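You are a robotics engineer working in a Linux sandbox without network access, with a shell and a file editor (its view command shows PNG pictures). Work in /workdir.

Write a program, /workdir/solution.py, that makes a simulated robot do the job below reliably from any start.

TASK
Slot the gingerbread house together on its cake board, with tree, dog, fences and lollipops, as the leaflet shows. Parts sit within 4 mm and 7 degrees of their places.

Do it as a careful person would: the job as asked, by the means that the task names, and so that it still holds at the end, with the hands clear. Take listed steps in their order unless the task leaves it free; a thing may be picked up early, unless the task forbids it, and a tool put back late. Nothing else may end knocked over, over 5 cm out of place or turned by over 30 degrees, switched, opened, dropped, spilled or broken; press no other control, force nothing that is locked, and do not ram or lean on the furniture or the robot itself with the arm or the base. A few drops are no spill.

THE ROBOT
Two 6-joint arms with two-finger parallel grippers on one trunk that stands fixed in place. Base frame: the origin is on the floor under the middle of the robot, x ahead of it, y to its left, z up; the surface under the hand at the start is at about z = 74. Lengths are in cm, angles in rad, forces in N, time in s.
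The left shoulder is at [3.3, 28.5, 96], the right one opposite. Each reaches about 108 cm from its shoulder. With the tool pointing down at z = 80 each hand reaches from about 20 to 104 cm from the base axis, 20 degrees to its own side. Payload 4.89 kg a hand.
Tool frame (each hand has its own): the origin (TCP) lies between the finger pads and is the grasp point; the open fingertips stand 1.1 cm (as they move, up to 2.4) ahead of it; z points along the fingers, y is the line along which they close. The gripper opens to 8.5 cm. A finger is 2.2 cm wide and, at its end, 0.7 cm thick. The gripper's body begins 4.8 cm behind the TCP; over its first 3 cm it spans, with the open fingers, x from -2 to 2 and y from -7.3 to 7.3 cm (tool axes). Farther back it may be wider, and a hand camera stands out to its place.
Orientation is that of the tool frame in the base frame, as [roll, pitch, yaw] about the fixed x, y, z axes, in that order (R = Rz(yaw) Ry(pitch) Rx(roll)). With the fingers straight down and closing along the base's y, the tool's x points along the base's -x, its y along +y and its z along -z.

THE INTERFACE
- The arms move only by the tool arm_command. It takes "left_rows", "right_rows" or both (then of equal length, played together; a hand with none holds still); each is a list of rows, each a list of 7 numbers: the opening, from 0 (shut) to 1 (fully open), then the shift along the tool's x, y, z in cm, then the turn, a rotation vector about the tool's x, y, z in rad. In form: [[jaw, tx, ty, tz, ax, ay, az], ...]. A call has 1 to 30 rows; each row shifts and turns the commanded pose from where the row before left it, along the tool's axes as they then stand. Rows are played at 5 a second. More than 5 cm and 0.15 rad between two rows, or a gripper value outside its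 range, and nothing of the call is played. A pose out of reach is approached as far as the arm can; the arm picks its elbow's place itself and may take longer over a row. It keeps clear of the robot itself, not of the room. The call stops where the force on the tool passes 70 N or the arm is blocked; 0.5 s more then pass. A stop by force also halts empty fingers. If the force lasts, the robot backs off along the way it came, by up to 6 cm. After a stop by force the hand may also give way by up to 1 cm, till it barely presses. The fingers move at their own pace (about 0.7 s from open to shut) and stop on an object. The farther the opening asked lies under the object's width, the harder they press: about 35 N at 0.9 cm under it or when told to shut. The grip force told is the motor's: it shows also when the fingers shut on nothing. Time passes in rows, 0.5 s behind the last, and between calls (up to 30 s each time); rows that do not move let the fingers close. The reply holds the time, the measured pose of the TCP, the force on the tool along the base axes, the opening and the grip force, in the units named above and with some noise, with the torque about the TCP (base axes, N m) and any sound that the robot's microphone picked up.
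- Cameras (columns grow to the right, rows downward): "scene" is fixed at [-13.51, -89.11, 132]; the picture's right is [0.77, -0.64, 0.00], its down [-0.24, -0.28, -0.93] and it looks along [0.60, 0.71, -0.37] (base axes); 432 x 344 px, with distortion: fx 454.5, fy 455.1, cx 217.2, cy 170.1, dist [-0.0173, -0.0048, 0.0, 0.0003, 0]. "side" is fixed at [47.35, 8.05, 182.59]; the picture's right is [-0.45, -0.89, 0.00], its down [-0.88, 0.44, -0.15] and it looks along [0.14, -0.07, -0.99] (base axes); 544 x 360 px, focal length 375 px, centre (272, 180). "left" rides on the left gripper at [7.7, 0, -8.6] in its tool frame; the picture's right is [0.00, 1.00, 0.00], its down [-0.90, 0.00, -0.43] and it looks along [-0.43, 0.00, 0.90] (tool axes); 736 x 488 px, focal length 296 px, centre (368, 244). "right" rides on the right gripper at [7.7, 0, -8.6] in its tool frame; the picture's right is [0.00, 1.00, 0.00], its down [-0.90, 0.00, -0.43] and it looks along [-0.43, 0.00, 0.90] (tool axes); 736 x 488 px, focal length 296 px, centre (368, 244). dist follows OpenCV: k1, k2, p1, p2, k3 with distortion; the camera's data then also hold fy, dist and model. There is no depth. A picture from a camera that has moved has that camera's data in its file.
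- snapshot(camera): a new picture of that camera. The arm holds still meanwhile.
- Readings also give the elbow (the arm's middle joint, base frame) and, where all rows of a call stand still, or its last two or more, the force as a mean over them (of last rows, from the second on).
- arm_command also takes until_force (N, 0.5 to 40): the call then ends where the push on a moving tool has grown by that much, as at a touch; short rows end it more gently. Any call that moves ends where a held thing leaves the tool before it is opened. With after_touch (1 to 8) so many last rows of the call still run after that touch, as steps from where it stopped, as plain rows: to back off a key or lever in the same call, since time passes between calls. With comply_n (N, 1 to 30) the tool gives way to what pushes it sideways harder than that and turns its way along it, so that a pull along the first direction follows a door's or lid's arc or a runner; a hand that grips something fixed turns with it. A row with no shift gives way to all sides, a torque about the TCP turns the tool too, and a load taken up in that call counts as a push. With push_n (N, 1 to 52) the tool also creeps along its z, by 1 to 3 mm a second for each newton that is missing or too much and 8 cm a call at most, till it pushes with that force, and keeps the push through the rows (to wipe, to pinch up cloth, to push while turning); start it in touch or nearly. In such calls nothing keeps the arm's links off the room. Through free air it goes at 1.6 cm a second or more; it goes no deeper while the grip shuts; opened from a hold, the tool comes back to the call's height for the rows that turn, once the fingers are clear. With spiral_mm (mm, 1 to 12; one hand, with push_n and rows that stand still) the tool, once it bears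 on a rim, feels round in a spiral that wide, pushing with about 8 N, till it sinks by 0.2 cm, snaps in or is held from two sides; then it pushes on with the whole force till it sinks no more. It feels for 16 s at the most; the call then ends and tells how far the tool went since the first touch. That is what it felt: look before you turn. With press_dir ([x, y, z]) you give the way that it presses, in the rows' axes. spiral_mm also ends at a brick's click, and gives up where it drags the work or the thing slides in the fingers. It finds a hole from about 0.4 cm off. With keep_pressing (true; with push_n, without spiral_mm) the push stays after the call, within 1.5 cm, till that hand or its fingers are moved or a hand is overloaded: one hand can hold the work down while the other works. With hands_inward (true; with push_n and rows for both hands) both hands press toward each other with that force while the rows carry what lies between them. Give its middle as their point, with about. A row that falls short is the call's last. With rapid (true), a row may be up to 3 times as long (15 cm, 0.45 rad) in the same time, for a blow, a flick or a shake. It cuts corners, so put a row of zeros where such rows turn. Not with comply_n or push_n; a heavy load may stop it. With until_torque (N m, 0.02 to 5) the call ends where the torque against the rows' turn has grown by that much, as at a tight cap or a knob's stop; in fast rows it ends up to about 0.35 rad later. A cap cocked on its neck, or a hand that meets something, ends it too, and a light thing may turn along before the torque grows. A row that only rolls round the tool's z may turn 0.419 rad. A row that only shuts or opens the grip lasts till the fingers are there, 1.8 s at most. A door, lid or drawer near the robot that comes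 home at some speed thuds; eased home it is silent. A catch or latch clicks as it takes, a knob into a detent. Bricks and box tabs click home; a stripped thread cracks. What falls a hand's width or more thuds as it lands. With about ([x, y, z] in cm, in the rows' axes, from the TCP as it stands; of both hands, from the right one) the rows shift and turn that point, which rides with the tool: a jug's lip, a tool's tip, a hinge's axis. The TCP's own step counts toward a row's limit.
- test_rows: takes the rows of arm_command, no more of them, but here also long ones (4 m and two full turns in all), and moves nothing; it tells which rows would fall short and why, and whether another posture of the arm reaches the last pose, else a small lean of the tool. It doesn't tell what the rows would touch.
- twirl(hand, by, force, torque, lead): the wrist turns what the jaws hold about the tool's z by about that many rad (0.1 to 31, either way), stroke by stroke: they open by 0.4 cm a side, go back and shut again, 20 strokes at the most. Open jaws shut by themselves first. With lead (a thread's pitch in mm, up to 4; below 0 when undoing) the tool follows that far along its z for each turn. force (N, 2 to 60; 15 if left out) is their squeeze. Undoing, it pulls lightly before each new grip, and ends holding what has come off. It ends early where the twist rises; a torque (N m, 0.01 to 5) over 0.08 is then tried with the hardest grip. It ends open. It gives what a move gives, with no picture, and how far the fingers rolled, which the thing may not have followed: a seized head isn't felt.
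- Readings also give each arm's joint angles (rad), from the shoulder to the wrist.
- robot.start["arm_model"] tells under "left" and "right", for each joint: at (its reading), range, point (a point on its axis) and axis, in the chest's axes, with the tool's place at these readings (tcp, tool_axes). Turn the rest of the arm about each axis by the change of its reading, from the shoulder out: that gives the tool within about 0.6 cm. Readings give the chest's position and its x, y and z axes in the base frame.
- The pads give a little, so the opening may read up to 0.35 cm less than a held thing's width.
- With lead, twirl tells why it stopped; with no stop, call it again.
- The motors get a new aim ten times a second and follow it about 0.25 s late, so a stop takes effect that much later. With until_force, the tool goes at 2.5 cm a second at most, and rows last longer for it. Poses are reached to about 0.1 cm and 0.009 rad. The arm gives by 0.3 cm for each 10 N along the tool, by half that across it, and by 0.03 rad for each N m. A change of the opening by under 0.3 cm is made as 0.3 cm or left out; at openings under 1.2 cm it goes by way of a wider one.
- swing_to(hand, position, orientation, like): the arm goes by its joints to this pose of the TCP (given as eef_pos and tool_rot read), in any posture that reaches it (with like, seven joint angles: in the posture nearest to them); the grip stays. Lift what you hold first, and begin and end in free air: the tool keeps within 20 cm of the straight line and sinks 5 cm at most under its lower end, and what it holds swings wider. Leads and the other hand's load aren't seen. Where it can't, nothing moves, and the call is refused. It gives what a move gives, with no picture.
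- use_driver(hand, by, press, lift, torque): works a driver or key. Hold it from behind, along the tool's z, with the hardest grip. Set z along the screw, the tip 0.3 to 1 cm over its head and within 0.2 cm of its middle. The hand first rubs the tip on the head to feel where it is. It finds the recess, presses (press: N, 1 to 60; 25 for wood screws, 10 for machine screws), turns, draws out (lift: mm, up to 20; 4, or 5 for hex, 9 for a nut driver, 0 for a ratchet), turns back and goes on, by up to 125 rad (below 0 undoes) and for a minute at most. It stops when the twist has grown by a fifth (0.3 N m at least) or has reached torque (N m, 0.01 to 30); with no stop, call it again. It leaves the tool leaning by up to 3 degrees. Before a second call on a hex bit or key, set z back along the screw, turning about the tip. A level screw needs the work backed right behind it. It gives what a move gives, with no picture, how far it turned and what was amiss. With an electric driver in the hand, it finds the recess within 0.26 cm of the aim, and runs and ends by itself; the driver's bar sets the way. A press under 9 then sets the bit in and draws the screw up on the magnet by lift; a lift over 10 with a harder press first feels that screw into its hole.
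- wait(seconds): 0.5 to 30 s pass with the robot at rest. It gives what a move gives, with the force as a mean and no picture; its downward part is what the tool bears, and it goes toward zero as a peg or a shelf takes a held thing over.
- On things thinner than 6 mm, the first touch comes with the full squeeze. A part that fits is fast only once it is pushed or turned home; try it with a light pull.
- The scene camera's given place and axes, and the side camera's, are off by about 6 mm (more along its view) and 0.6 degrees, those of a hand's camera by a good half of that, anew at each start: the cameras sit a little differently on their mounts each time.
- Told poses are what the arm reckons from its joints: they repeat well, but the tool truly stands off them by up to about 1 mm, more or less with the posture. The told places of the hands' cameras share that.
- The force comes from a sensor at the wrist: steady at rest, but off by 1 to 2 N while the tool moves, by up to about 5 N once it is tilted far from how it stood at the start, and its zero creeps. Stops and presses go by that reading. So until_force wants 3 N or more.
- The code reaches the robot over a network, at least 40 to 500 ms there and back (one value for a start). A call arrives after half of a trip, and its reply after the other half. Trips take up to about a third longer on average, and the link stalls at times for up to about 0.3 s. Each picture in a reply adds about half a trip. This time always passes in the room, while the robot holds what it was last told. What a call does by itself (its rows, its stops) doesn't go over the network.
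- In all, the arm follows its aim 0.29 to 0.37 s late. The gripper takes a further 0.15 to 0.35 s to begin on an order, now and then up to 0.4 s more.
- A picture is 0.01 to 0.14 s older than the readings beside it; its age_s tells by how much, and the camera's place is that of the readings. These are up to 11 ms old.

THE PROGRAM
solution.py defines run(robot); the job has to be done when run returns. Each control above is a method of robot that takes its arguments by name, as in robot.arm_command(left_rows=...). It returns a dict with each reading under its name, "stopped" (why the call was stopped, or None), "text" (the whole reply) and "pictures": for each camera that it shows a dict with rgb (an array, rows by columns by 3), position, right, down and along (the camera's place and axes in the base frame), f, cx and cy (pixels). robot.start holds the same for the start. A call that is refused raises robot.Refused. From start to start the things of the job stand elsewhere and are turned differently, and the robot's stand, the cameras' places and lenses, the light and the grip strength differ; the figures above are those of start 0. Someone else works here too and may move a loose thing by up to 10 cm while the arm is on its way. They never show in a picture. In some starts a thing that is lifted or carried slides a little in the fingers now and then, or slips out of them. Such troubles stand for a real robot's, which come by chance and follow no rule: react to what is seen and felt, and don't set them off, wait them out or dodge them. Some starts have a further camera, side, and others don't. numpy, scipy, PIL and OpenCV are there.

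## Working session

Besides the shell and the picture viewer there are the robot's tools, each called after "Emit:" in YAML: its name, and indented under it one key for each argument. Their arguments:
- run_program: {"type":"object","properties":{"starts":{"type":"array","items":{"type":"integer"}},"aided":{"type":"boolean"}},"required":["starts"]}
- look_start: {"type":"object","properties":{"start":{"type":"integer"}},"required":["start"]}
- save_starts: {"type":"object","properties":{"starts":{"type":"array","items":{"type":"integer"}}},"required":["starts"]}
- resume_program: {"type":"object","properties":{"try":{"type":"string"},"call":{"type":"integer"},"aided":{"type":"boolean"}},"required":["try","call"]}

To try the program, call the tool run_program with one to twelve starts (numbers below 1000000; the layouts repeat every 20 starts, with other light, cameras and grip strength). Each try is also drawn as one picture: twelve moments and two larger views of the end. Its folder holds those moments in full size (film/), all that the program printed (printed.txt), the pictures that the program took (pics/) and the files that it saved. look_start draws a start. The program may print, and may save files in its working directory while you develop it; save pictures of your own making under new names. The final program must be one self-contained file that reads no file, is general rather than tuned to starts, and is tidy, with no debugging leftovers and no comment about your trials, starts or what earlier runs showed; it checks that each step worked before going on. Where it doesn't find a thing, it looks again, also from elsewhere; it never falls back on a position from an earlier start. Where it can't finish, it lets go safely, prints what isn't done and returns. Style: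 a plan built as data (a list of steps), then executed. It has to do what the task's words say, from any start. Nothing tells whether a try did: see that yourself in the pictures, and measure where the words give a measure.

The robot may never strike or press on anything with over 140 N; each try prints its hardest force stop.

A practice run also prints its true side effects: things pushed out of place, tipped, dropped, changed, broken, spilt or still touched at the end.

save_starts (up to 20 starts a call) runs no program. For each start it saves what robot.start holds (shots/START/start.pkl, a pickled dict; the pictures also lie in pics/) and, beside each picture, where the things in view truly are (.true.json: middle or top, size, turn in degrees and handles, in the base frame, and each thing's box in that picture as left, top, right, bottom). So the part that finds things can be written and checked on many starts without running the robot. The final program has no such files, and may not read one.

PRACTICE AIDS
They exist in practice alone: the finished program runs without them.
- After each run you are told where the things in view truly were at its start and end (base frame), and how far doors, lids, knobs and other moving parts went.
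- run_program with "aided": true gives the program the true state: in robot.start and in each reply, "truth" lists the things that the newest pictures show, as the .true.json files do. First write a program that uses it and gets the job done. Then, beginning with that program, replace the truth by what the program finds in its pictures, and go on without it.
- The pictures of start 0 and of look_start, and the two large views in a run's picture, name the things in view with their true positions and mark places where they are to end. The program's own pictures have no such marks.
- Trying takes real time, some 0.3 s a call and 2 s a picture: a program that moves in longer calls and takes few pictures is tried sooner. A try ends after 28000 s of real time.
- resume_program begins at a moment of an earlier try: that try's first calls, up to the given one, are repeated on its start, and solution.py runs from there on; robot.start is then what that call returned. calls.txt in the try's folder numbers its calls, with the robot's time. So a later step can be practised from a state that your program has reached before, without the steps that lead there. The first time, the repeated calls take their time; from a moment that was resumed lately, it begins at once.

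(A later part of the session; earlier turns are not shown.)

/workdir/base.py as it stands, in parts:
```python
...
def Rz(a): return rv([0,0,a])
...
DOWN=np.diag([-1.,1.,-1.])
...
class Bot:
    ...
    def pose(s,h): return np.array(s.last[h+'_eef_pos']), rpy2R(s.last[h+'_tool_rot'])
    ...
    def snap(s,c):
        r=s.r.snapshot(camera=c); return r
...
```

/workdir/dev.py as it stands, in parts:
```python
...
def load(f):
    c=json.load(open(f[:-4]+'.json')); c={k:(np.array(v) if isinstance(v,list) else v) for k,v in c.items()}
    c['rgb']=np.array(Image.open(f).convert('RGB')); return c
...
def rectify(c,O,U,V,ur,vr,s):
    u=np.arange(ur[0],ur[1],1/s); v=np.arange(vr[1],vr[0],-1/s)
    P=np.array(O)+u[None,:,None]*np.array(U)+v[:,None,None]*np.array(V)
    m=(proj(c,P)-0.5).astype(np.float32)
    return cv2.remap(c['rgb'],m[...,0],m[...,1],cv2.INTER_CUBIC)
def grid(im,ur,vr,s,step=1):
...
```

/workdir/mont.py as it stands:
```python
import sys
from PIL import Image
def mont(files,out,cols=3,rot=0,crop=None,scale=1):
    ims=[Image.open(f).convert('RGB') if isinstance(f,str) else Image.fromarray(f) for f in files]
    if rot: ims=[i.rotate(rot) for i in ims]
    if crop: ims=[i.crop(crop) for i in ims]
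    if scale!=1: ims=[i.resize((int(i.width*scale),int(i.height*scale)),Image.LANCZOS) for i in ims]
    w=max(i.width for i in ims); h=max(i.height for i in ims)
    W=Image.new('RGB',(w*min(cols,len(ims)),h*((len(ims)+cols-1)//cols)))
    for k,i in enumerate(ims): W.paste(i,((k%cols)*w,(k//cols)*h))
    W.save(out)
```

View /workdir/pics/a.png

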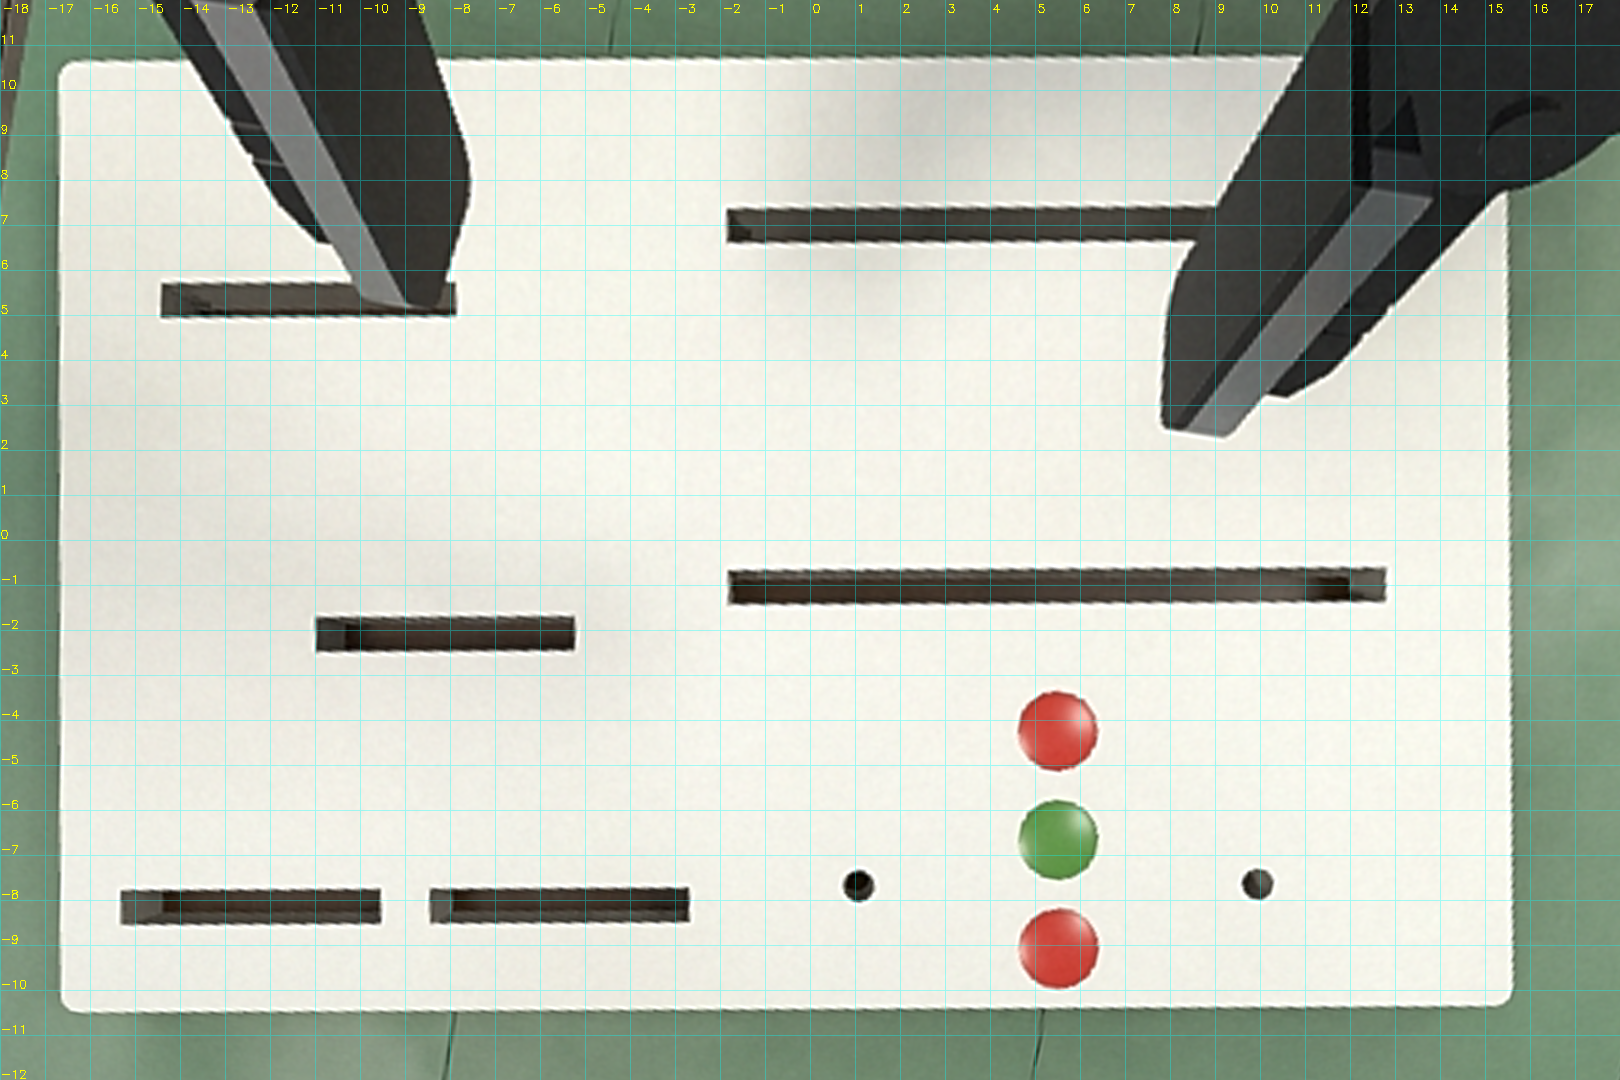

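```bash
cd /workdir; cp base.py solution.py; cat >> solution.py <<'E'
def run(robot):
    b=Bot(robot); D=np.radians; h='left'
    np.set_printoptions(precision=3,suppress=True)
    cmd=b.pose(h)
    def rep(tag):
        p,R=b.pose(h); print(tag,b.last['time'],p-cmd[0],Rot.from_matrix(R@cmd[1].T).as_rotvec(),b.last['stopped'],b.last[h+'_contact_force'])
    def go(p,R,still=0,step=4,**k):
        nonlocal cmd
        rows=b.rows(h,np.array(p,float),R,None,step,frm=cmd)+[[b.jaw[h],0,0,0,0,0,0]]*still
        b.last=robot.arm_command(left_rows=rows,**k); cmd=(np.array(p,float),R); rep('go')
    def wait(t): b.last=robot.wait(seconds=t); rep(' wait')
    go([60,10,95],DOWN); wait(.5); wait(1); wait(2)
    go([70,0,95],Rz(.8)@DOWN,3); wait(.5)
    go([60,20,90],Rz(-.8)@DOWN,3); wait(.5)
    go([60,20.1,90],Rz(-.8)@DOWN,2)
    go([60,20.15,90],Rz(-.8)@DOWN,2)
    go([60,20.17,90],Rz(-.8)@DOWN,2)
    go([60,20.1,90],Rz(-.8)@DOWN,2)
    go([60.05,20.1,90],Rz(-.803)@DOWN,2)
    go([60.1,20.1,90],Rz(-.806)@DOWN,2)
    go([60.1,20.1,89],Rz(-.806)@DOWN,2)
    go([60.1,20.1,86],Rz(-.806)@DOWN,2,.3)
    go([62,-15,92],DOWN)
    print(b.last['text'][-300:])
    cmd=b.pose(h)
    print(robot.test_rows(left_rows=[[1,-60,0,0,0,0,0]]))
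    go([45,5,90],DOWN,2)
    for j in (0.3,0.15,0):
        b.jaw[h]=j; go([45,5,90],DOWN,5); print(b.last['left_grip_width'],b.last['left_grasp_force']); b.snap(h)
    go([42,10,80],DOWN,2)
    go([42,10,74],DOWN,0,.2,until_force=3); print(b.last['text']); cmd=b.pose(h)
    wait(1)
    go(cmd[0]+[0,0,1],cmd[1],3)
    go(cmd[0]+[0,0,-2],cmd[1],0,.05,until_force=3); wait(1)
    cmd=b.pose(h); go(cmd[0]+[0,0,5],cmd[1],3)
E
sed -i 's/go(cmd\[0\]+\[0,0,-2\],cmd\[1\],0,.05/go(cmd[0]+[0,0,-1.4],cmd[1],0,.05/; s/go(\[42,10,74\],DOWN,0,.2,/go([42,10,74.5],DOWN,0,.2,/' solution.py
```

```text
(no output)
```

Emit:
run_program:
  starts: [0]

```text
start 0: the program ran to its end; ended at 57 s after 32 calls; force stops 0; side effects: none; picture: runs/005_start0/film.png
truly, at the start (base frame, cm): cake board middle [63.7, 10.2, 75.3], turned 9.0 degrees; window gable middle [82.9, 36.2, 81.1], turned -101.0 degrees; door gable middle [78.0, 37.2, 81.1], turned -101.0 degrees; gingerbread wall middle [68.2, 39.0, 78.0], turned -101.0 degrees; gingerbread wall middle [73.1, 38.1, 78.0], turned -101.0 degrees; roof panel middle [50.4, 34.9, 75.3], turned -167.0 degrees; roof panel middle [51.8, -26.2, 75.3], turned 152.0 degrees; peppermint stick middle [69.6, -30.9, 74.7], turned -101.0 degrees; forked tree half middle [74.5, -16.6, 78.7], turned -90.0 degrees; pointed tree half middle [74.5, -24.4, 79.2], turned -90.0 degrees; gingerbread dog middle [70.5, -20.3, 77.8], turned -90.0 degrees; gingerbread fence middle [66.5, -16.6, 76.7], turned -90.0 degrees; gingerbread fence middle [66.5, -24.4, 76.7], turned -90.0 degrees; red lollipop middle [86.7, -20.6, 74.5], turned 9.0 degrees; yellow lollipop middle [73.9, -8.4, 75.0], turned 42.0 degrees; biscuit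 rack middle [70.5, -20.5, 75.0], turned -90.0 degrees
truly, at the end (base frame, cm): cake board middle [63.7, 10.2, 75.3], turned 9.0 degrees; window gable middle [82.9, 36.2, 81.1], turned -101.0 degrees; door gable middle [78.0, 37.2, 81.1], turned -101.0 degrees; gingerbread wall middle [68.2, 39.0, 78.0], turned -101.0 degrees; gingerbread wall middle [73.1, 38.1, 78.0], turned -101.0 degrees; roof panel middle [50.4, 34.9, 75.3], turned -167.0 degrees; roof panel middle [51.8, -26.2, 75.3], turned 152.0 degrees; peppermint stick middle [69.6, -30.9, 74.7], turned -101.0 degrees; forked tree half middle [74.5, -16.6, 78.7], turned -90.0 degrees; pointed tree half middle [74.5, -24.4, 79.2], turned -90.0 degrees; gingerbread dog middle [70.5, -20.3, 77.8], turned -90.0 degrees; gingerbread fence middle [66.5, -16.6, 76.7], turned -90.0 degrees; gingerbread fence middle [66.5, -24.4, 76.7], turned -90.0 degrees; red lollipop middle [86.7, -20.6, 74.5], turned 9.0 degrees; yellow lollipop middle [73.9, -8.4, 75.0], turned 42.0 degrees; biscuit rack middle [70.5, -20.5, 75.0], turned -90.0 degrees
t position: [0.0, 0.01, 96.0]
chest axes: [[1.0, -0.0001, 0.0], [0.0001, 1.0, 0.0], [0.0, 0.0, 1.0]]
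{'stopped': None, 'text': 'left hand would fall short: row 1 (row 1: joint 3 at its end (1 is at the shoulder); short by 46.0 cm and 0.0 rad; no clear posture reaches the last pose from here)', 'left hand would fall short': 'row 1 (row 1: joint 3 at its end (1 is at the shoulder); short by 46.0 cm and 0.0 rad; no clear posture reaches the last pose from here)', 'pictures': {}}
go 32.1 [-0.05 -0.08 -0.02] [-0.002  0.002  0.006] None [0.2, 0.0, 0.2]
go 34.5 [-0.04 -0.1  -0.03] [-0.001  0.002  0.006] None [0.4, -0.4, 0.0]
2.55 0.1
go 36.8 [-0.04 -0.1  -0.03] [-0.001  0.002  0.006] None [0.3, 0.0, 0.0]
1.29 0.0
go 39.2 [-0.04 -0.1  -0.03] [-0.001  0.002  0.006] None [0.2, -0.3, 0.3]
0.0 28.3
go 40.9 [-0.06 -0.14  0.02] [-0.002  0.002  0.006] None [0.5, 0.0, 0.2]
go 45.5 [-0.1  -0.06  1.88] [-0.001  0.002  0.006] stopped in row 20 (left hand): the force on the tool changed by as much as was asked; the commanded pose now lies on the row's line, as far along as the tool got [0.3, 0.0, 0.4]
time: 45.5
left_eef_pos: [41.9, 9.94, 76.38]
left_tool_rot: [-3.141, -0.002, -3.136]
left_contact_force: [0.3, 0.0, 0.4]
left_wrist_torque: [0.01, 0.03, 0.02]
left_grip_width: 0.0
left_grasp_force: 28.5
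left_joint angles: [0.447, 0.417, 0.0, 2.217, 2.634, 1.569, 0.452]
left_elbow: [21.2, 33.9, 134.9]
right_eef_pos: [53.3, -29.61, 103.99]
right_tool_rot: [3.142, 0.0, -3.141]
right_contact_force: [-0.3, -0.3, -0.3]
right_wrist_torque: [0.05, -0.05, 0.0]
right_grip_width: 8.51
right_grasp_force: 0.0
right_joint angles: [-0.021, -0.019, 0.0, 1.855, 1.836, 1.571, -0.021]
right_elbow: [5.21, -41.3, 138.5]
left joints allow a turn about the tool's z of: [3.491, -2.618]
chest position: [0.0, 0.01, 96.0]
chest axes: [[1.0, 0.0, 0.0], [0.0, 1.0, 0.0], [0.0, 0.0, 1.0]]
stopped in row 20 (left hand): the force on the tool changed by as much as was asked; the commanded pose now lies on the row's line, as far along as the tool got
 wait 47.0 [ 0.   -0.01  0.  ] [0. 0. 0.] None [0.0, -0.1, 0.7]
go 48.5 [ 0.01 -0.03 -0.03] [0. 0. 0.] None [0.1, -0.1, -0.3]
go 53.5 [ 0.   -0.04  0.4 ] [0. 0. 0.] stopped in row 23 (left hand): the force on the tool changed by as much as was asked; the commanded pose now lies on the row's line, as far along as the tool got [0.0, -0.4, 0.4]
 wait 55.1 [ 0.01 -0.04  0.4 ] [0. 0. 0.] None [0.4, -0.1, 0.4]
go 56.7 [-0.04  0.01  0.03] [0. 0. 0.] None [0.5, -0.3, -0.1]
```

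```bash
cd /workdir; head -22 runs/005_start0/printed.txt | cut -c1-200; python3 - <<'E'
import glob
from mont import mont
f=sorted(glob.glob('runs/005_start0/pics/*left.png'))[1:]
mont(f,'pics/a.png',3,0,(200,230,540,488),1.8)
E
```

```text
go 1.5 [ 0.   -0.01 -0.05] [ 0.002  0.002 -0.   ] None [0.1, 0.0, 0.2]
 wait 2.5 [0.01 0.03 0.  ] [ 0.001 -0.    -0.   ] None [0.3, 0.0, 0.4]
 wait 4.1 [ 0.01  0.03 -0.01] [ 0.001 -0.    -0.   ] None [0.1, -0.3, 0.1]
 wait 6.6 [ 0.01  0.03 -0.01] [ 0.001 -0.    -0.   ] None [0.0, -0.2, 0.0]
go 9.3 [0.01 0.01 0.05] [ 0.001 -0.     0.001] None [0.0, 0.5, 0.0]
 wait 10.3 [0.   0.02 0.06] [ 0.001 -0.     0.001] None [-0.2, 0.4, 0.0]
go 14.2 [-0.06 -0.05  0.04] [0.002 0.001 0.   ] None [-0.1, 0.0, 0.2]
 wait 15.2 [-0.06 -0.05  0.04] [0.002 0.001 0.   ] None [0.3, 0.1, 0.0]
go 16.4 [ 0.   -0.05  0.06] [0.002 0.001 0.   ] None [0.0, 0.1, 0.2]
go 17.7 [-0.01  0.02  0.06] [0.002 0.001 0.   ] None [0.4, 0.1, 0.2]
go 18.9 [-0.01  0.    0.05] [0.002 0.001 0.   ] None [-0.1, -0.3, -0.1]
go 20.2 [-0.07 -0.02  0.07] [0.002 0.001 0.   ] None [0.3, 0.0, -0.2]
go 21.4 [-0.04 -0.07  0.05] [0.002 0.001 0.003] None [0.0, 0.1, 0.1]
go 22.7 [-0.01  0.04  0.05] [ 0.001  0.002 -0.003] None [-0.1, -0.3, 0.0]
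go 23.9 [-0.01 -0.01  0.12] [ 0.001  0.002 -0.003] None [0.2, -0.1, 0.6]
go 27.0 [-0.03  0.    0.07] [ 0.001  0.002 -0.003] None [-0.1, 0.1, 0.8]
go 29.6 [-0.01  0.01  0.15] [ 0.    -0.002 -0.002] None [0.2, 0.4, -0.3]
.51
right_grasp_force: 0.0
right_joint angles: [-0.021, -0.019, 0.0, 1.855, 1.836, 1.571, -0.021]
right_elbow: [5.21, -41.3, 138.5]
left joints allow a turn about the tool's z of: [3.665, -2.443]
```

View /workdir/pics/a.png

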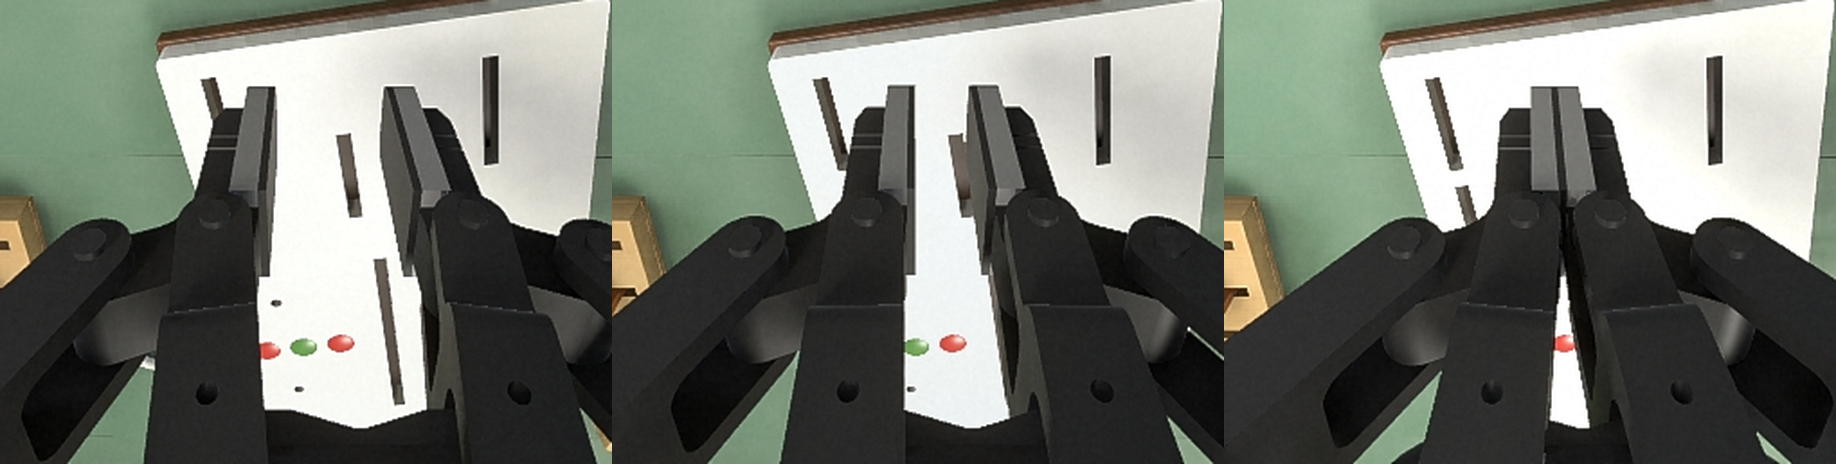

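```bash
cd /workdir; cat > base.py <<'E'
import numpy as np, cv2
from scipy.spatial.transform import Rotation as Rot
def rpy2R(r): return Rot.from_euler('xyz', r).as_matrix()
def R2rpy(R): return Rot.from_matrix(R).as_euler('xyz')
def rv(v): return Rot.from_rotvec(v).as_matrix()
def Rz(a): return rv([0,0,a])
def Ry(a): return rv([0,a,0])
def Rx(a): return rv([a,0,0])
D=np.radians
DOWN=np.diag([-1.,1.,-1.])
CAMP=np.array([7.7,0,-8.6]); CAMA=np.array([-0.4305,0,0.9026])
np.set_printoptions(precision=3,suppress=True)
class Bot:
    def __init__(s,robot):
        s.r=robot; s.last=robot.start; s.jaw={'left':1.,'right':1.}
        s.cmd={h:s.pose(h) for h in s.jaw}; s.log=[]
    def pose(s,h): return np.array(s.last[h+'_eef_pos']), rpy2R(s.last[h+'_tool_rot'])
    def rows(s,h,p,R,jaw=None,step=4.,ang=.13):
        p0,R0=s.cmd[h]
        if jaw is not None: s.jaw[h]=jaw
        w=Rot.from_matrix(R0.T@R).as_rotvec()
        n=int(max(1,np.ceil(np.linalg.norm(p-p0)/step),np.ceil(np.linalg.norm(w)/ang)))
        out=[]
        for i in range(n):
            Ri=R0@rv(w*i/n)
            out.append([s.jaw[h],*(Ri.T@(np.array(p)-p0)/n),*(w/n)])
        return [[float(x) for x in r] for r in out]
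    def move(s,h,p,R=None,jaw=None,step=4.,still=1,**k):
        R=s.cmd[h][1] if R is None else R
        p=np.array(p,float)
        rows=s.rows(h,p,R,jaw,step)+[[s.jaw[h],0,0,0,0,0,0]]*still
        for i in range(0,len(rows),30):
            s.last=s.r.arm_command(**{h+'_rows':rows[i:i+30]},**k)
            if s.last['stopped']: break
        s.cmd[h]=(p,R)
        if s.last['stopped'] or np.linalg.norm(s.pose(h)[0]-p)>.5:
            print('STOP',h,p,s.pose(h)[0],s.last['stopped']); s.cmd[h]=s.pose(h)
        return s.last
    def grip(s,h,j): s.move(h,*s.cmd[h],jaw=j,still=4); return s.last[h+'_grip_width']
    def snap(s,c,tag=''):
        r=s.r.snapshot(camera=c)
        s.log.append(dict(tag=tag,cam=c,pic=r['pictures'][c],truth=r.get('truth'),last={k:v for k,v in s.last.items() if k not in('pictures','text')}))
        return r
    def save(s):
        import pickle; pickle.dump(s.log,open('log.pkl','wb'))
def look_pose(target,dist,az,el,flip=False):
    a=np.array([np.cos(az)*np.cos(el),np.sin(az)*np.cos(el),-np.sin(el)])
    y=np.array([-np.sin(az),np.cos(az),0.])
    if flip: y=-y
    d=np.cross(a,y)
    C=np.stack([y,d,a],1)
    Ct=np.stack([[0,1,0],[-0.9026,0,-0.4305],CAMA],1)
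    R=C@Ct.T
    u,_,vt=np.linalg.svd(R); R=u@vt
    return np.array(target)-a*dist-R@CAMP,R
E
cp base.py solution.py; cat >> solution.py <<'E'
def run(robot):
    b=Bot(robot); T=robot.start['truth']
    def th(n,i=0): return [t for t in T if t['name']==n][i]
    def show(h,t,depth,dist):
        o='right' if h=='left' else 'left'; sg=1 if h=='left' else -1
        c=np.array(t['centre']); top=t['foot_top_z'][1]
        psi=D(t['yaw']+180) if h=='left' else D(t['yaw'])
        R=Rz(psi)@DOWN; g=np.array([c[0],c[1],top-depth+2.3])
        b.move(h,[c[0],c[1],100],R,jaw=.3); b.move(h,g+[0,0,5]); b.snap(h,t['name']+' above')
        b.move(h,g,step=1); print(t['name'],b.grip(h,0),b.last[h+'_grasp_force'],b.last[h+'_contact_force'])
        b.move(h,g+[0,0,4],step=1); b.move(h,[c[0],c[1],102]); b.snap(h,t['name']+' held')
        P=np.array([55,5,100.]); mid=P+c-g
        b.move(h,P,DOWN); print(b.last[h+'_grip_width'])
        for az,el,d in ((90,10,dist),(75,10,dist)):
            p,Ro=look_pose(mid+[0,0,1],d,D(az*sg),D(el)); b.move(o,p,Ro); b.snap(o,t['name']+' face')
        b.snap(h,t['name']+' own')
        b.move(o,p+[0,-sg*10,3],Ro)
        b.move(h,[c[0],c[1],102],R); b.move(h,g+[0,0,3]); b.move(h,g,step=.3,until_force=6); print(b.last[h+'_contact_force'],b.pose(h)[0]-g)
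        b.grip(h,.3); b.move(h,[c[0],c[1],102])
    show('left',th('door gable'),2.5,19)
    show('left',th('window gable'),2.5,19)
    show('left',th('gingerbread wall',0),1.5,17)
    b.move('left',[55,40,102],DOWN); b.move('right',[55,-25,102],DOWN)
    for n in ('forked tree half','pointed tree half','gingerbread dog','gingerbread fence'):
        show('right',th(n),2.5 if 'fence' not in n else 1.4,16)
    b.save()
E
```

```text
(no output)
```

Emit:
run_program:
  starts: [0]
  aided: true

```text
start 0: the program ran to its end; ended at 225 s after 142 calls; force stops 0; side effects: none; picture: runs/006_start0/film.png
truly, at the start (base frame, cm): cake board middle [63.7, 10.2, 75.3], turned 9.0 degrees; window gable middle [82.9, 36.2, 81.1], turned -101.0 degrees; door gable middle [78.0, 37.2, 81.1], turned -101.0 degrees; gingerbread wall middle [68.2, 39.0, 78.0], turned -101.0 degrees; gingerbread wall middle [73.1, 38.1, 78.0], turned -101.0 degrees; roof panel middle [50.4, 34.9, 75.3], turned -167.0 degrees; roof panel middle [51.8, -26.2, 75.3], turned 152.0 degrees; peppermint stick middle [69.6, -30.9, 74.7], turned -101.0 degrees; forked tree half middle [74.5, -16.6, 78.7], turned -90.0 degrees; pointed tree half middle [74.5, -24.4, 79.2], turned -90.0 degrees; gingerbread dog middle [70.5, -20.3, 77.8], turned -90.0 degrees; gingerbread fence middle [66.5, -16.6, 76.7], turned -90.0 degrees; gingerbread fence middle [66.5, -24.4, 76.7], turned -90.0 degrees; red lollipop middle [86.7, -20.6, 74.5], turned 9.0 degrees; yellow lollipop middle [73.9, -8.4, 75.0], turned 42.0 degrees; biscuit rack middle [70.5, -20.5, 75.0], turned -90.0 degrees
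truly, at the end (base frame, cm): cake board middle [63.7, 10.2, 75.3], turned 9.0 degrees; window gable middle [84.4, 36.0, 80.9], turned -101.0 degrees; door gable middle [78.5, 37.0, 81.1], turned -101.0 degrees; gingerbread wall middle [68.2, 39.0, 78.0], turned -101.0 degrees; gingerbread wall middle [73.1, 38.1, 78.0], turned -101.0 degrees; roof panel middle [50.4, 34.9, 75.3], turned -167.0 degrees; roof panel middle [51.8, -26.2, 75.3], turned 152.0 degrees; peppermint stick middle [69.6, -30.9, 74.7], turned -101.0 degrees; forked tree half middle [74.5, -16.6, 78.7], turned -90.0 degrees; pointed tree half middle [74.5, -24.4, 79.2], turned -90.0 degrees; gingerbread dog middle [70.5, -20.3, 77.8], turned -90.0 degrees; gingerbread fence middle [66.5, -16.6, 76.8], turned -90.0 degrees; gingerbread fence middle [66.5, -24.4, 76.7], turned -90.0 degrees; red lollipop middle [86.7, -20.6, 74.5], turned 9.0 degrees; yellow lollipop middle [73.9, -8.4, 75.0], turned 42.0 degrees; biscuit rack middle [70.5, -20.5, 75.0], turned -90.0 degrees
door gable 0.49 32.6 [0.5, -0.1, 0.2]
0.49
[-0.2, -0.1, 2.2] [-0.03 -0.03  0.08]
window gable 0.42 32.4 [0.3, 0.0, 0.1]
0.42
[0.1, 0.1, -0.4] [-0.03  0.02 -0.03]
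gingerbread wall 0.57 32.8 [0.4, -0.3, 0.3]
0.57
[0.2, -0.1, 0.3] [ 0.    0.05 -0.06]
forked tree half 0.46 32.6 [0.1, -0.3, 0.1]
0.46
[0.0, -1.0, -0.6] [0.03 0.05 0.01]
pointed tree half 0.53 32.6 [0.2, -0.5, 0.1]
0.53
[0.4, -0.1, 0.1] [-0.04  0.06 -0.04]
gingerbread dog 0.61 34.0 [0.3, -0.9, 0.0]
0.61
[0.0, -0.7, 0.2] [-0.01  0.08  0.  ]
gingerbread fence 0.49 32.6 [0.3, -0.3, 0.1]
0.49
[0.5, -0.2, -0.2] [-0.03  0.07 -0.03]
```

```bash
cd /workdir; python3 - <<'E'
import pickle
from mont import mont
L=pickle.load(open('runs/006_start0/log.pkl','rb'))
for i,l in enumerate(L):
    g=[(t['name'][:4],t['centre'],t['tilt']) for t in l['truth'] if 'gable' in t['name']]
    if i<16: print(i,l['tag'],g)
f=[l['pic']['rgb'] for l in L if 'face' in l['tag']][::2]
mont(f+[L[0]['pic']['rgb'],L[10]['pic']['rgb']],'pics/a.png',3,180)
E
```

```text
0 door gable above [('wind', [82.9, 36.2, 81.1], 0), ('door', [78.0, 37.2, 81.1], 0)]
1 door gable held [('wind', [82.9, 36.2, 81.1], 0), ('door', [77.9, 37.1, 95.6], 0)]
2 door gable face [('wind', [82.9, 36.2, 81.1], 0), ('door', [54.9, 5.0, 93.6], 0)]
3 door gable face [('wind', [82.9, 36.2, 81.1], 0), ('door', [54.9, 5.0, 93.6], 0)]
4 door gable own [('wind', [82.9, 36.2, 81.1], 0), ('door', [54.9, 5.0, 93.6], 0)]
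5 window gable above [('wind', [82.9, 36.2, 81.1], 0), ('door', [78.5, 37.0, 81.1], 4)]
6 window gable held [('wind', [82.9, 36.2, 95.6], 0), ('door', [78.5, 37.0, 81.1], 5)]
7 window gable face [('wind', [55.0, 5.0, 93.6], 0), ('door', [78.5, 37.0, 81.1], 5)]
8 window gable face [('wind', [55.0, 5.0, 93.6], 0), ('door', [78.5, 37.0, 81.1], 5)]
9 window gable own [('wind', [55.0, 5.0, 93.6], 0), ('door', [78.5, 37.0, 81.1], 5)]
10 gingerbread wall above [('wind', [84.4, 36.0, 80.9], 15), ('door', [78.5, 37.0, 81.1], 5)]
11 gingerbread wall held [('wind', [84.4, 36.0, 80.9], 15), ('door', [78.5, 37.0, 81.1], 5)]
12 gingerbread wall face [('wind', [84.4, 36.0, 80.9], 15), ('door', [78.5, 37.0, 81.1], 5)]
13 gingerbread wall face [('wind', [84.4, 36.0, 80.9], 15), ('door', [78.5, 37.0, 81.1], 5)]
14 gingerbread wall own [('wind', [84.4, 36.0, 80.9], 15), ('door', [78.5, 37.0, 81.1], 5)]
15 forked tree half above [('wind', [84.4, 36.0, 80.9], 15), ('door', [78.5, 37.0, 81.1], 5)]
```

View /workdir/pics/a.png

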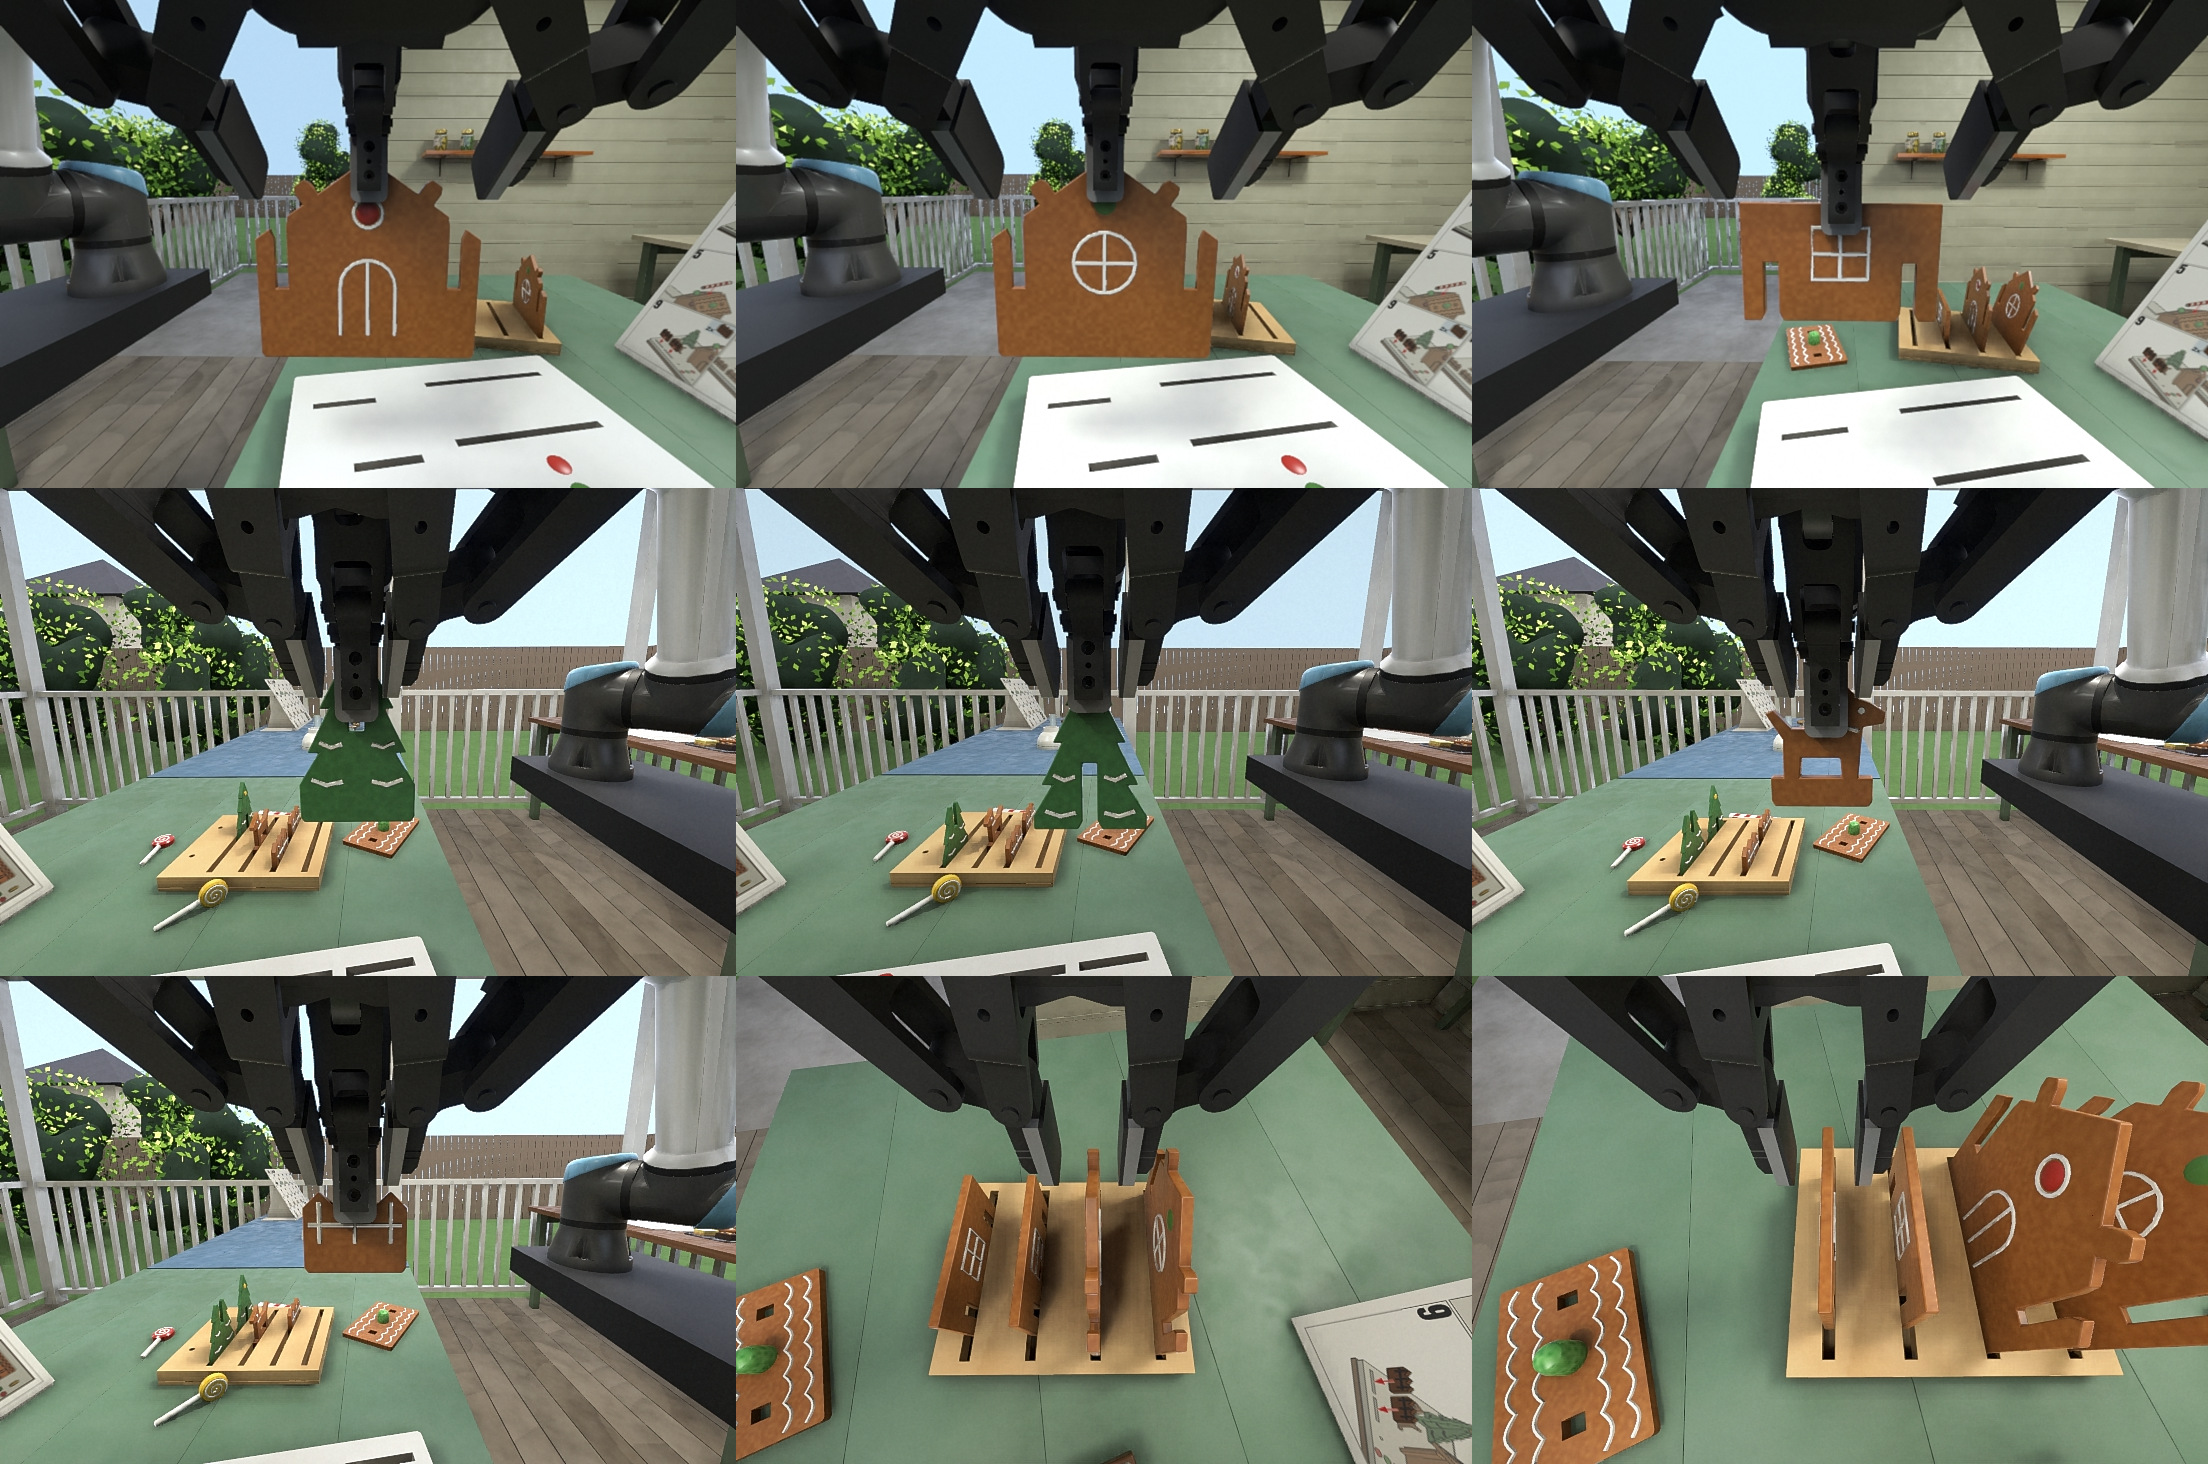

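```bash
cd /workdir; python3 - <<'E'
import pickle
from dev import *
L=pickle.load(open('runs/006_start0/log.pkl','rb'))
F=[l for l in L if 'face' in l['tag']][::2]
o=[]
l=F[0]; o.append(grid(rectify(l['pic'],[55,4.65,87],[1,0,0],[0,0,1],(-8.5,8.5),(-1,14),60),(-8.5,8.5),(-1,14),60))
l=F[2]; t=[t for t in l['truth'] if 'wall' in t['name'] and t['centre'][2]>85][0]; print(t)
o.append(grid(rectify(l['pic'],[55,4.65,t['foot_top_z'][0]],[1,0,0],[0,0,1],(-7,7),(-1,8),60),(-7,7),(-1,8),60))
mont(o,'pics/a.png',2)
o=[]
for l in F[3:]:
    t=[t for t in l['truth'] if t['centre'][2]>88 and t['name']!='leaflet'][0]; print(t)
    o.append(grid(rectify(l['pic'],[55,5.35,t['foot_top_z'][0]],[-1,0,0],[0,0,1],(-4,4),(-1,10),60),(-4,4),(-1,10),60))
mont(o,'pics/b.png',4)
E
```

```text
{'name': 'gingerbread wall', 'centre': [54.9, 5.1, 95.8], 'size': [11.4, 0.7, 7.0], 'yaw': 180.0, 'tilt': 0, 'foot_top_z': [92.3, 99.3]}
{'name': 'forked tree half', 'centre': [55.0, 5.0, 96.0], 'size': [6.4, 0.7, 8.4], 'yaw': 0.0, 'tilt': 0, 'foot_top_z': [91.8, 100.2]}
{'name': 'pointed tree half', 'centre': [55.1, 5.0, 95.5], 'size': [6.4, 0.7, 9.4], 'yaw': 0.0, 'tilt': 0, 'foot_top_z': [90.8, 100.3]}
{'name': 'gingerbread dog', 'centre': [55.1, 5.0, 96.8], 'size': [6.4, 0.7, 6.7], 'yaw': 0.0, 'tilt': 0, 'foot_top_z': [93.5, 100.2]}
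{'name': 'gingerbread fence', 'centre': [55.0, 5.0, 97.0], 'size': [5.6, 0.7, 4.5], 'yaw': 0.0, 'tilt': 1, 'foot_top_z': [94.7, 99.2]}
```

View /workdir/pics/a.png

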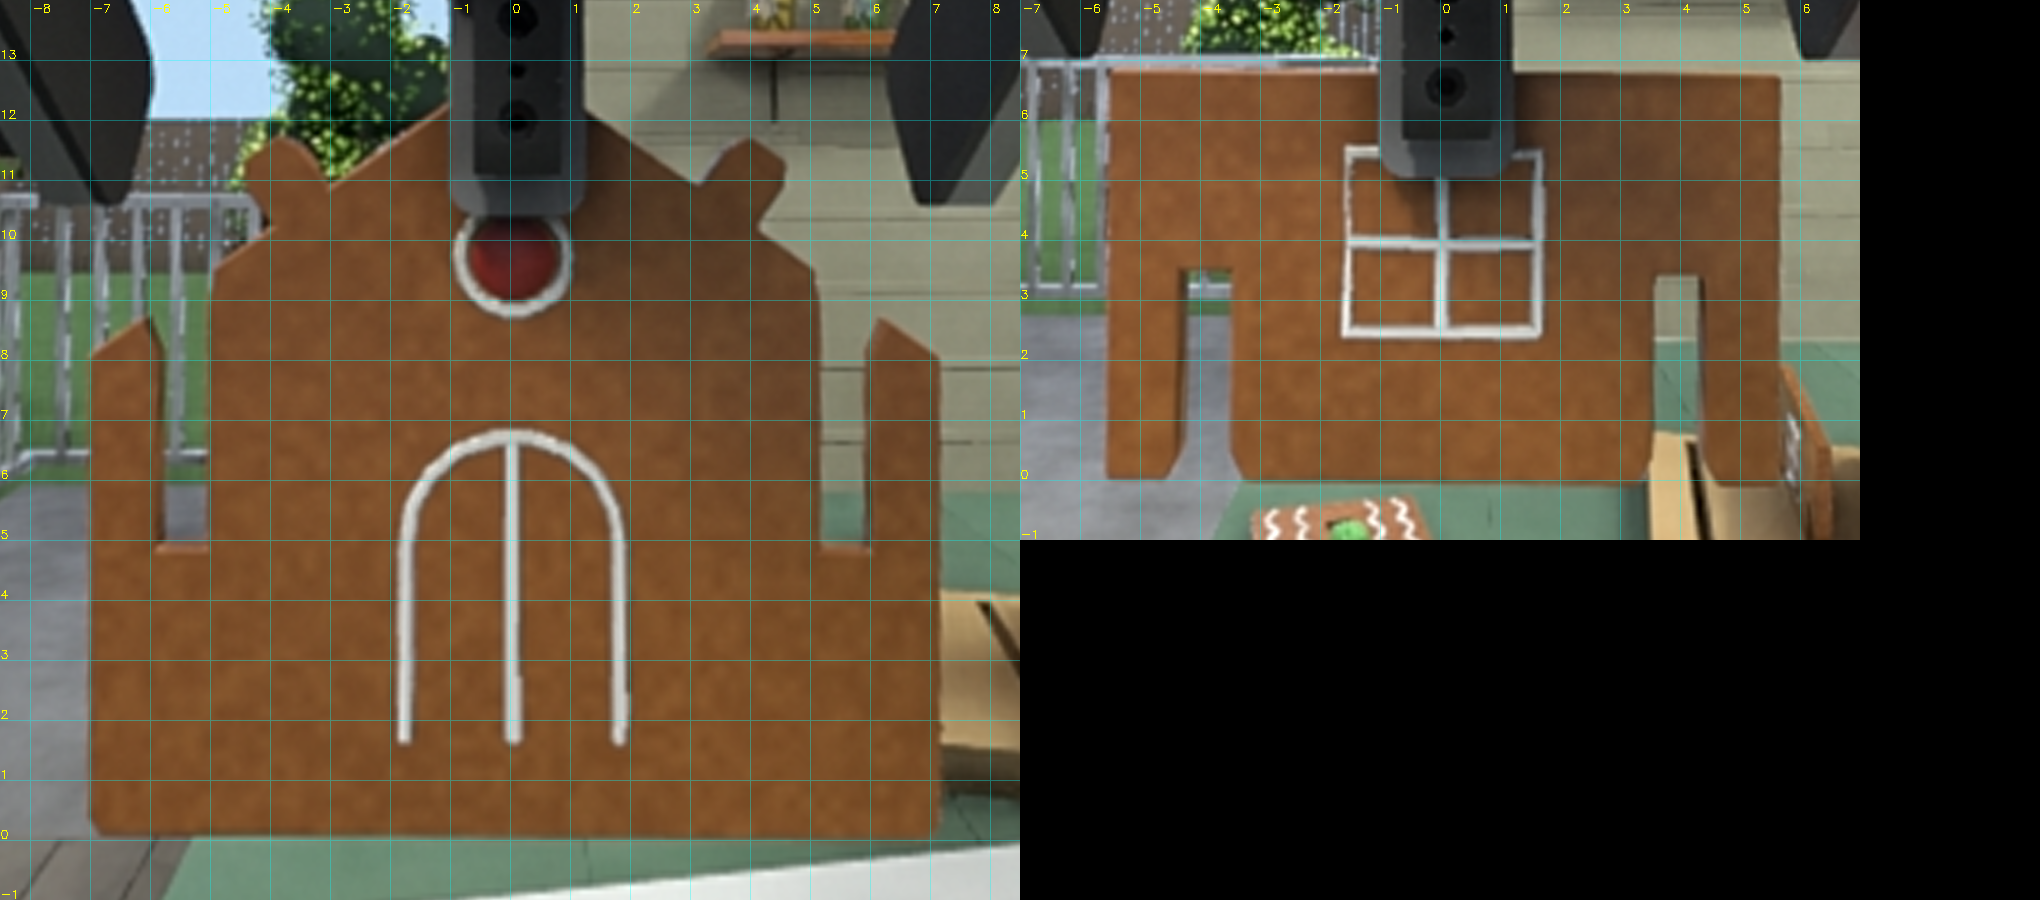

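View /workdir/pics/b.png

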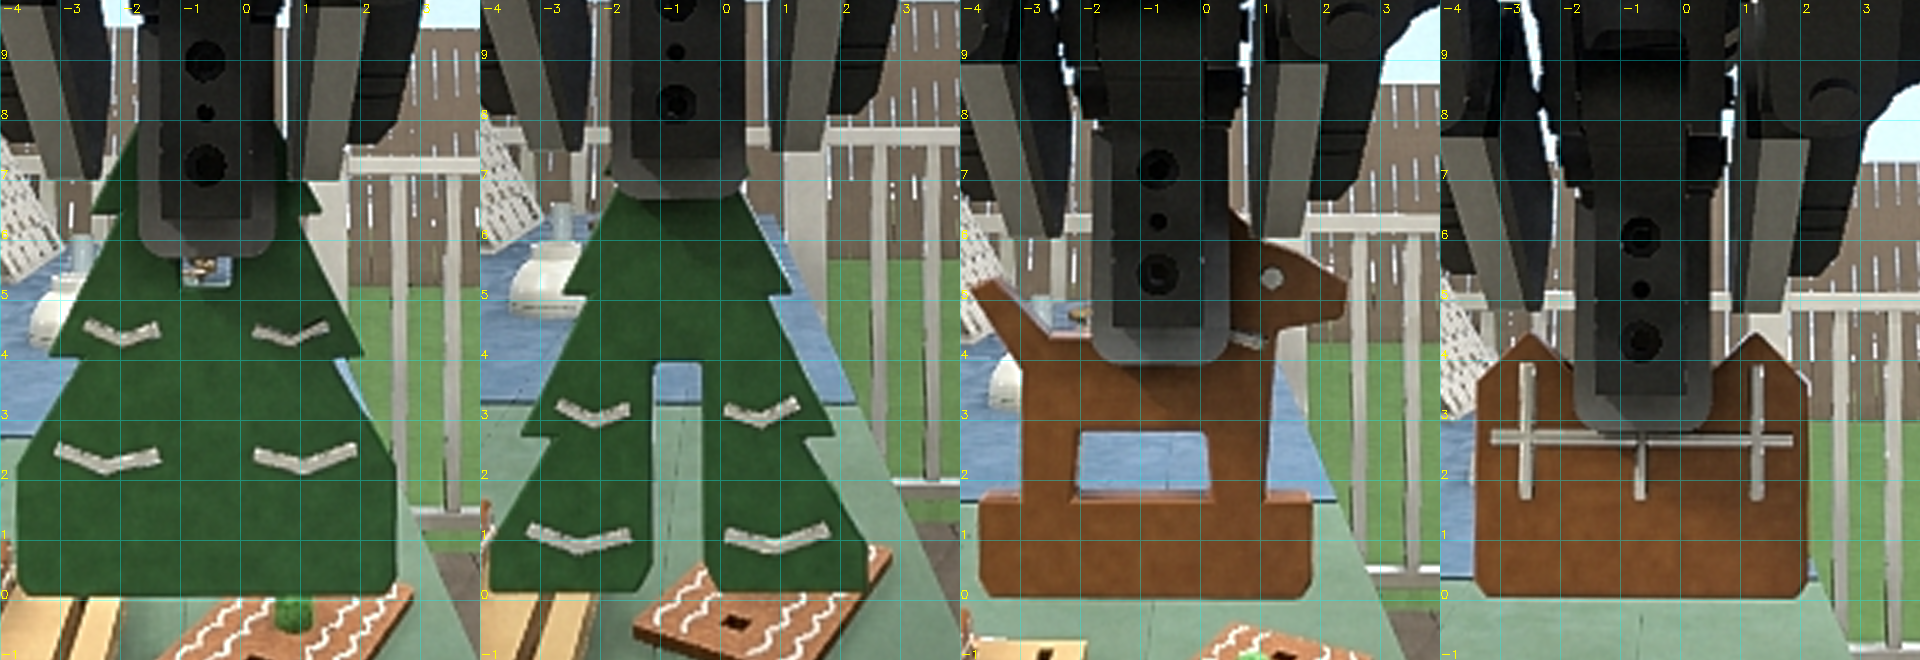

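```bash
cd /workdir; python3 - <<'E'
import pickle
from mont import mont
L=pickle.load(open('runs/006_start0/log.pkl','rb'))
f=[l['pic']['rgb'] for l in L if 'own' in l['tag']]
mont([f[0]]+f[2:],'pics/a.png',6,0,(310,60,430,488),2.4)
E
```

```text
(no output)
```

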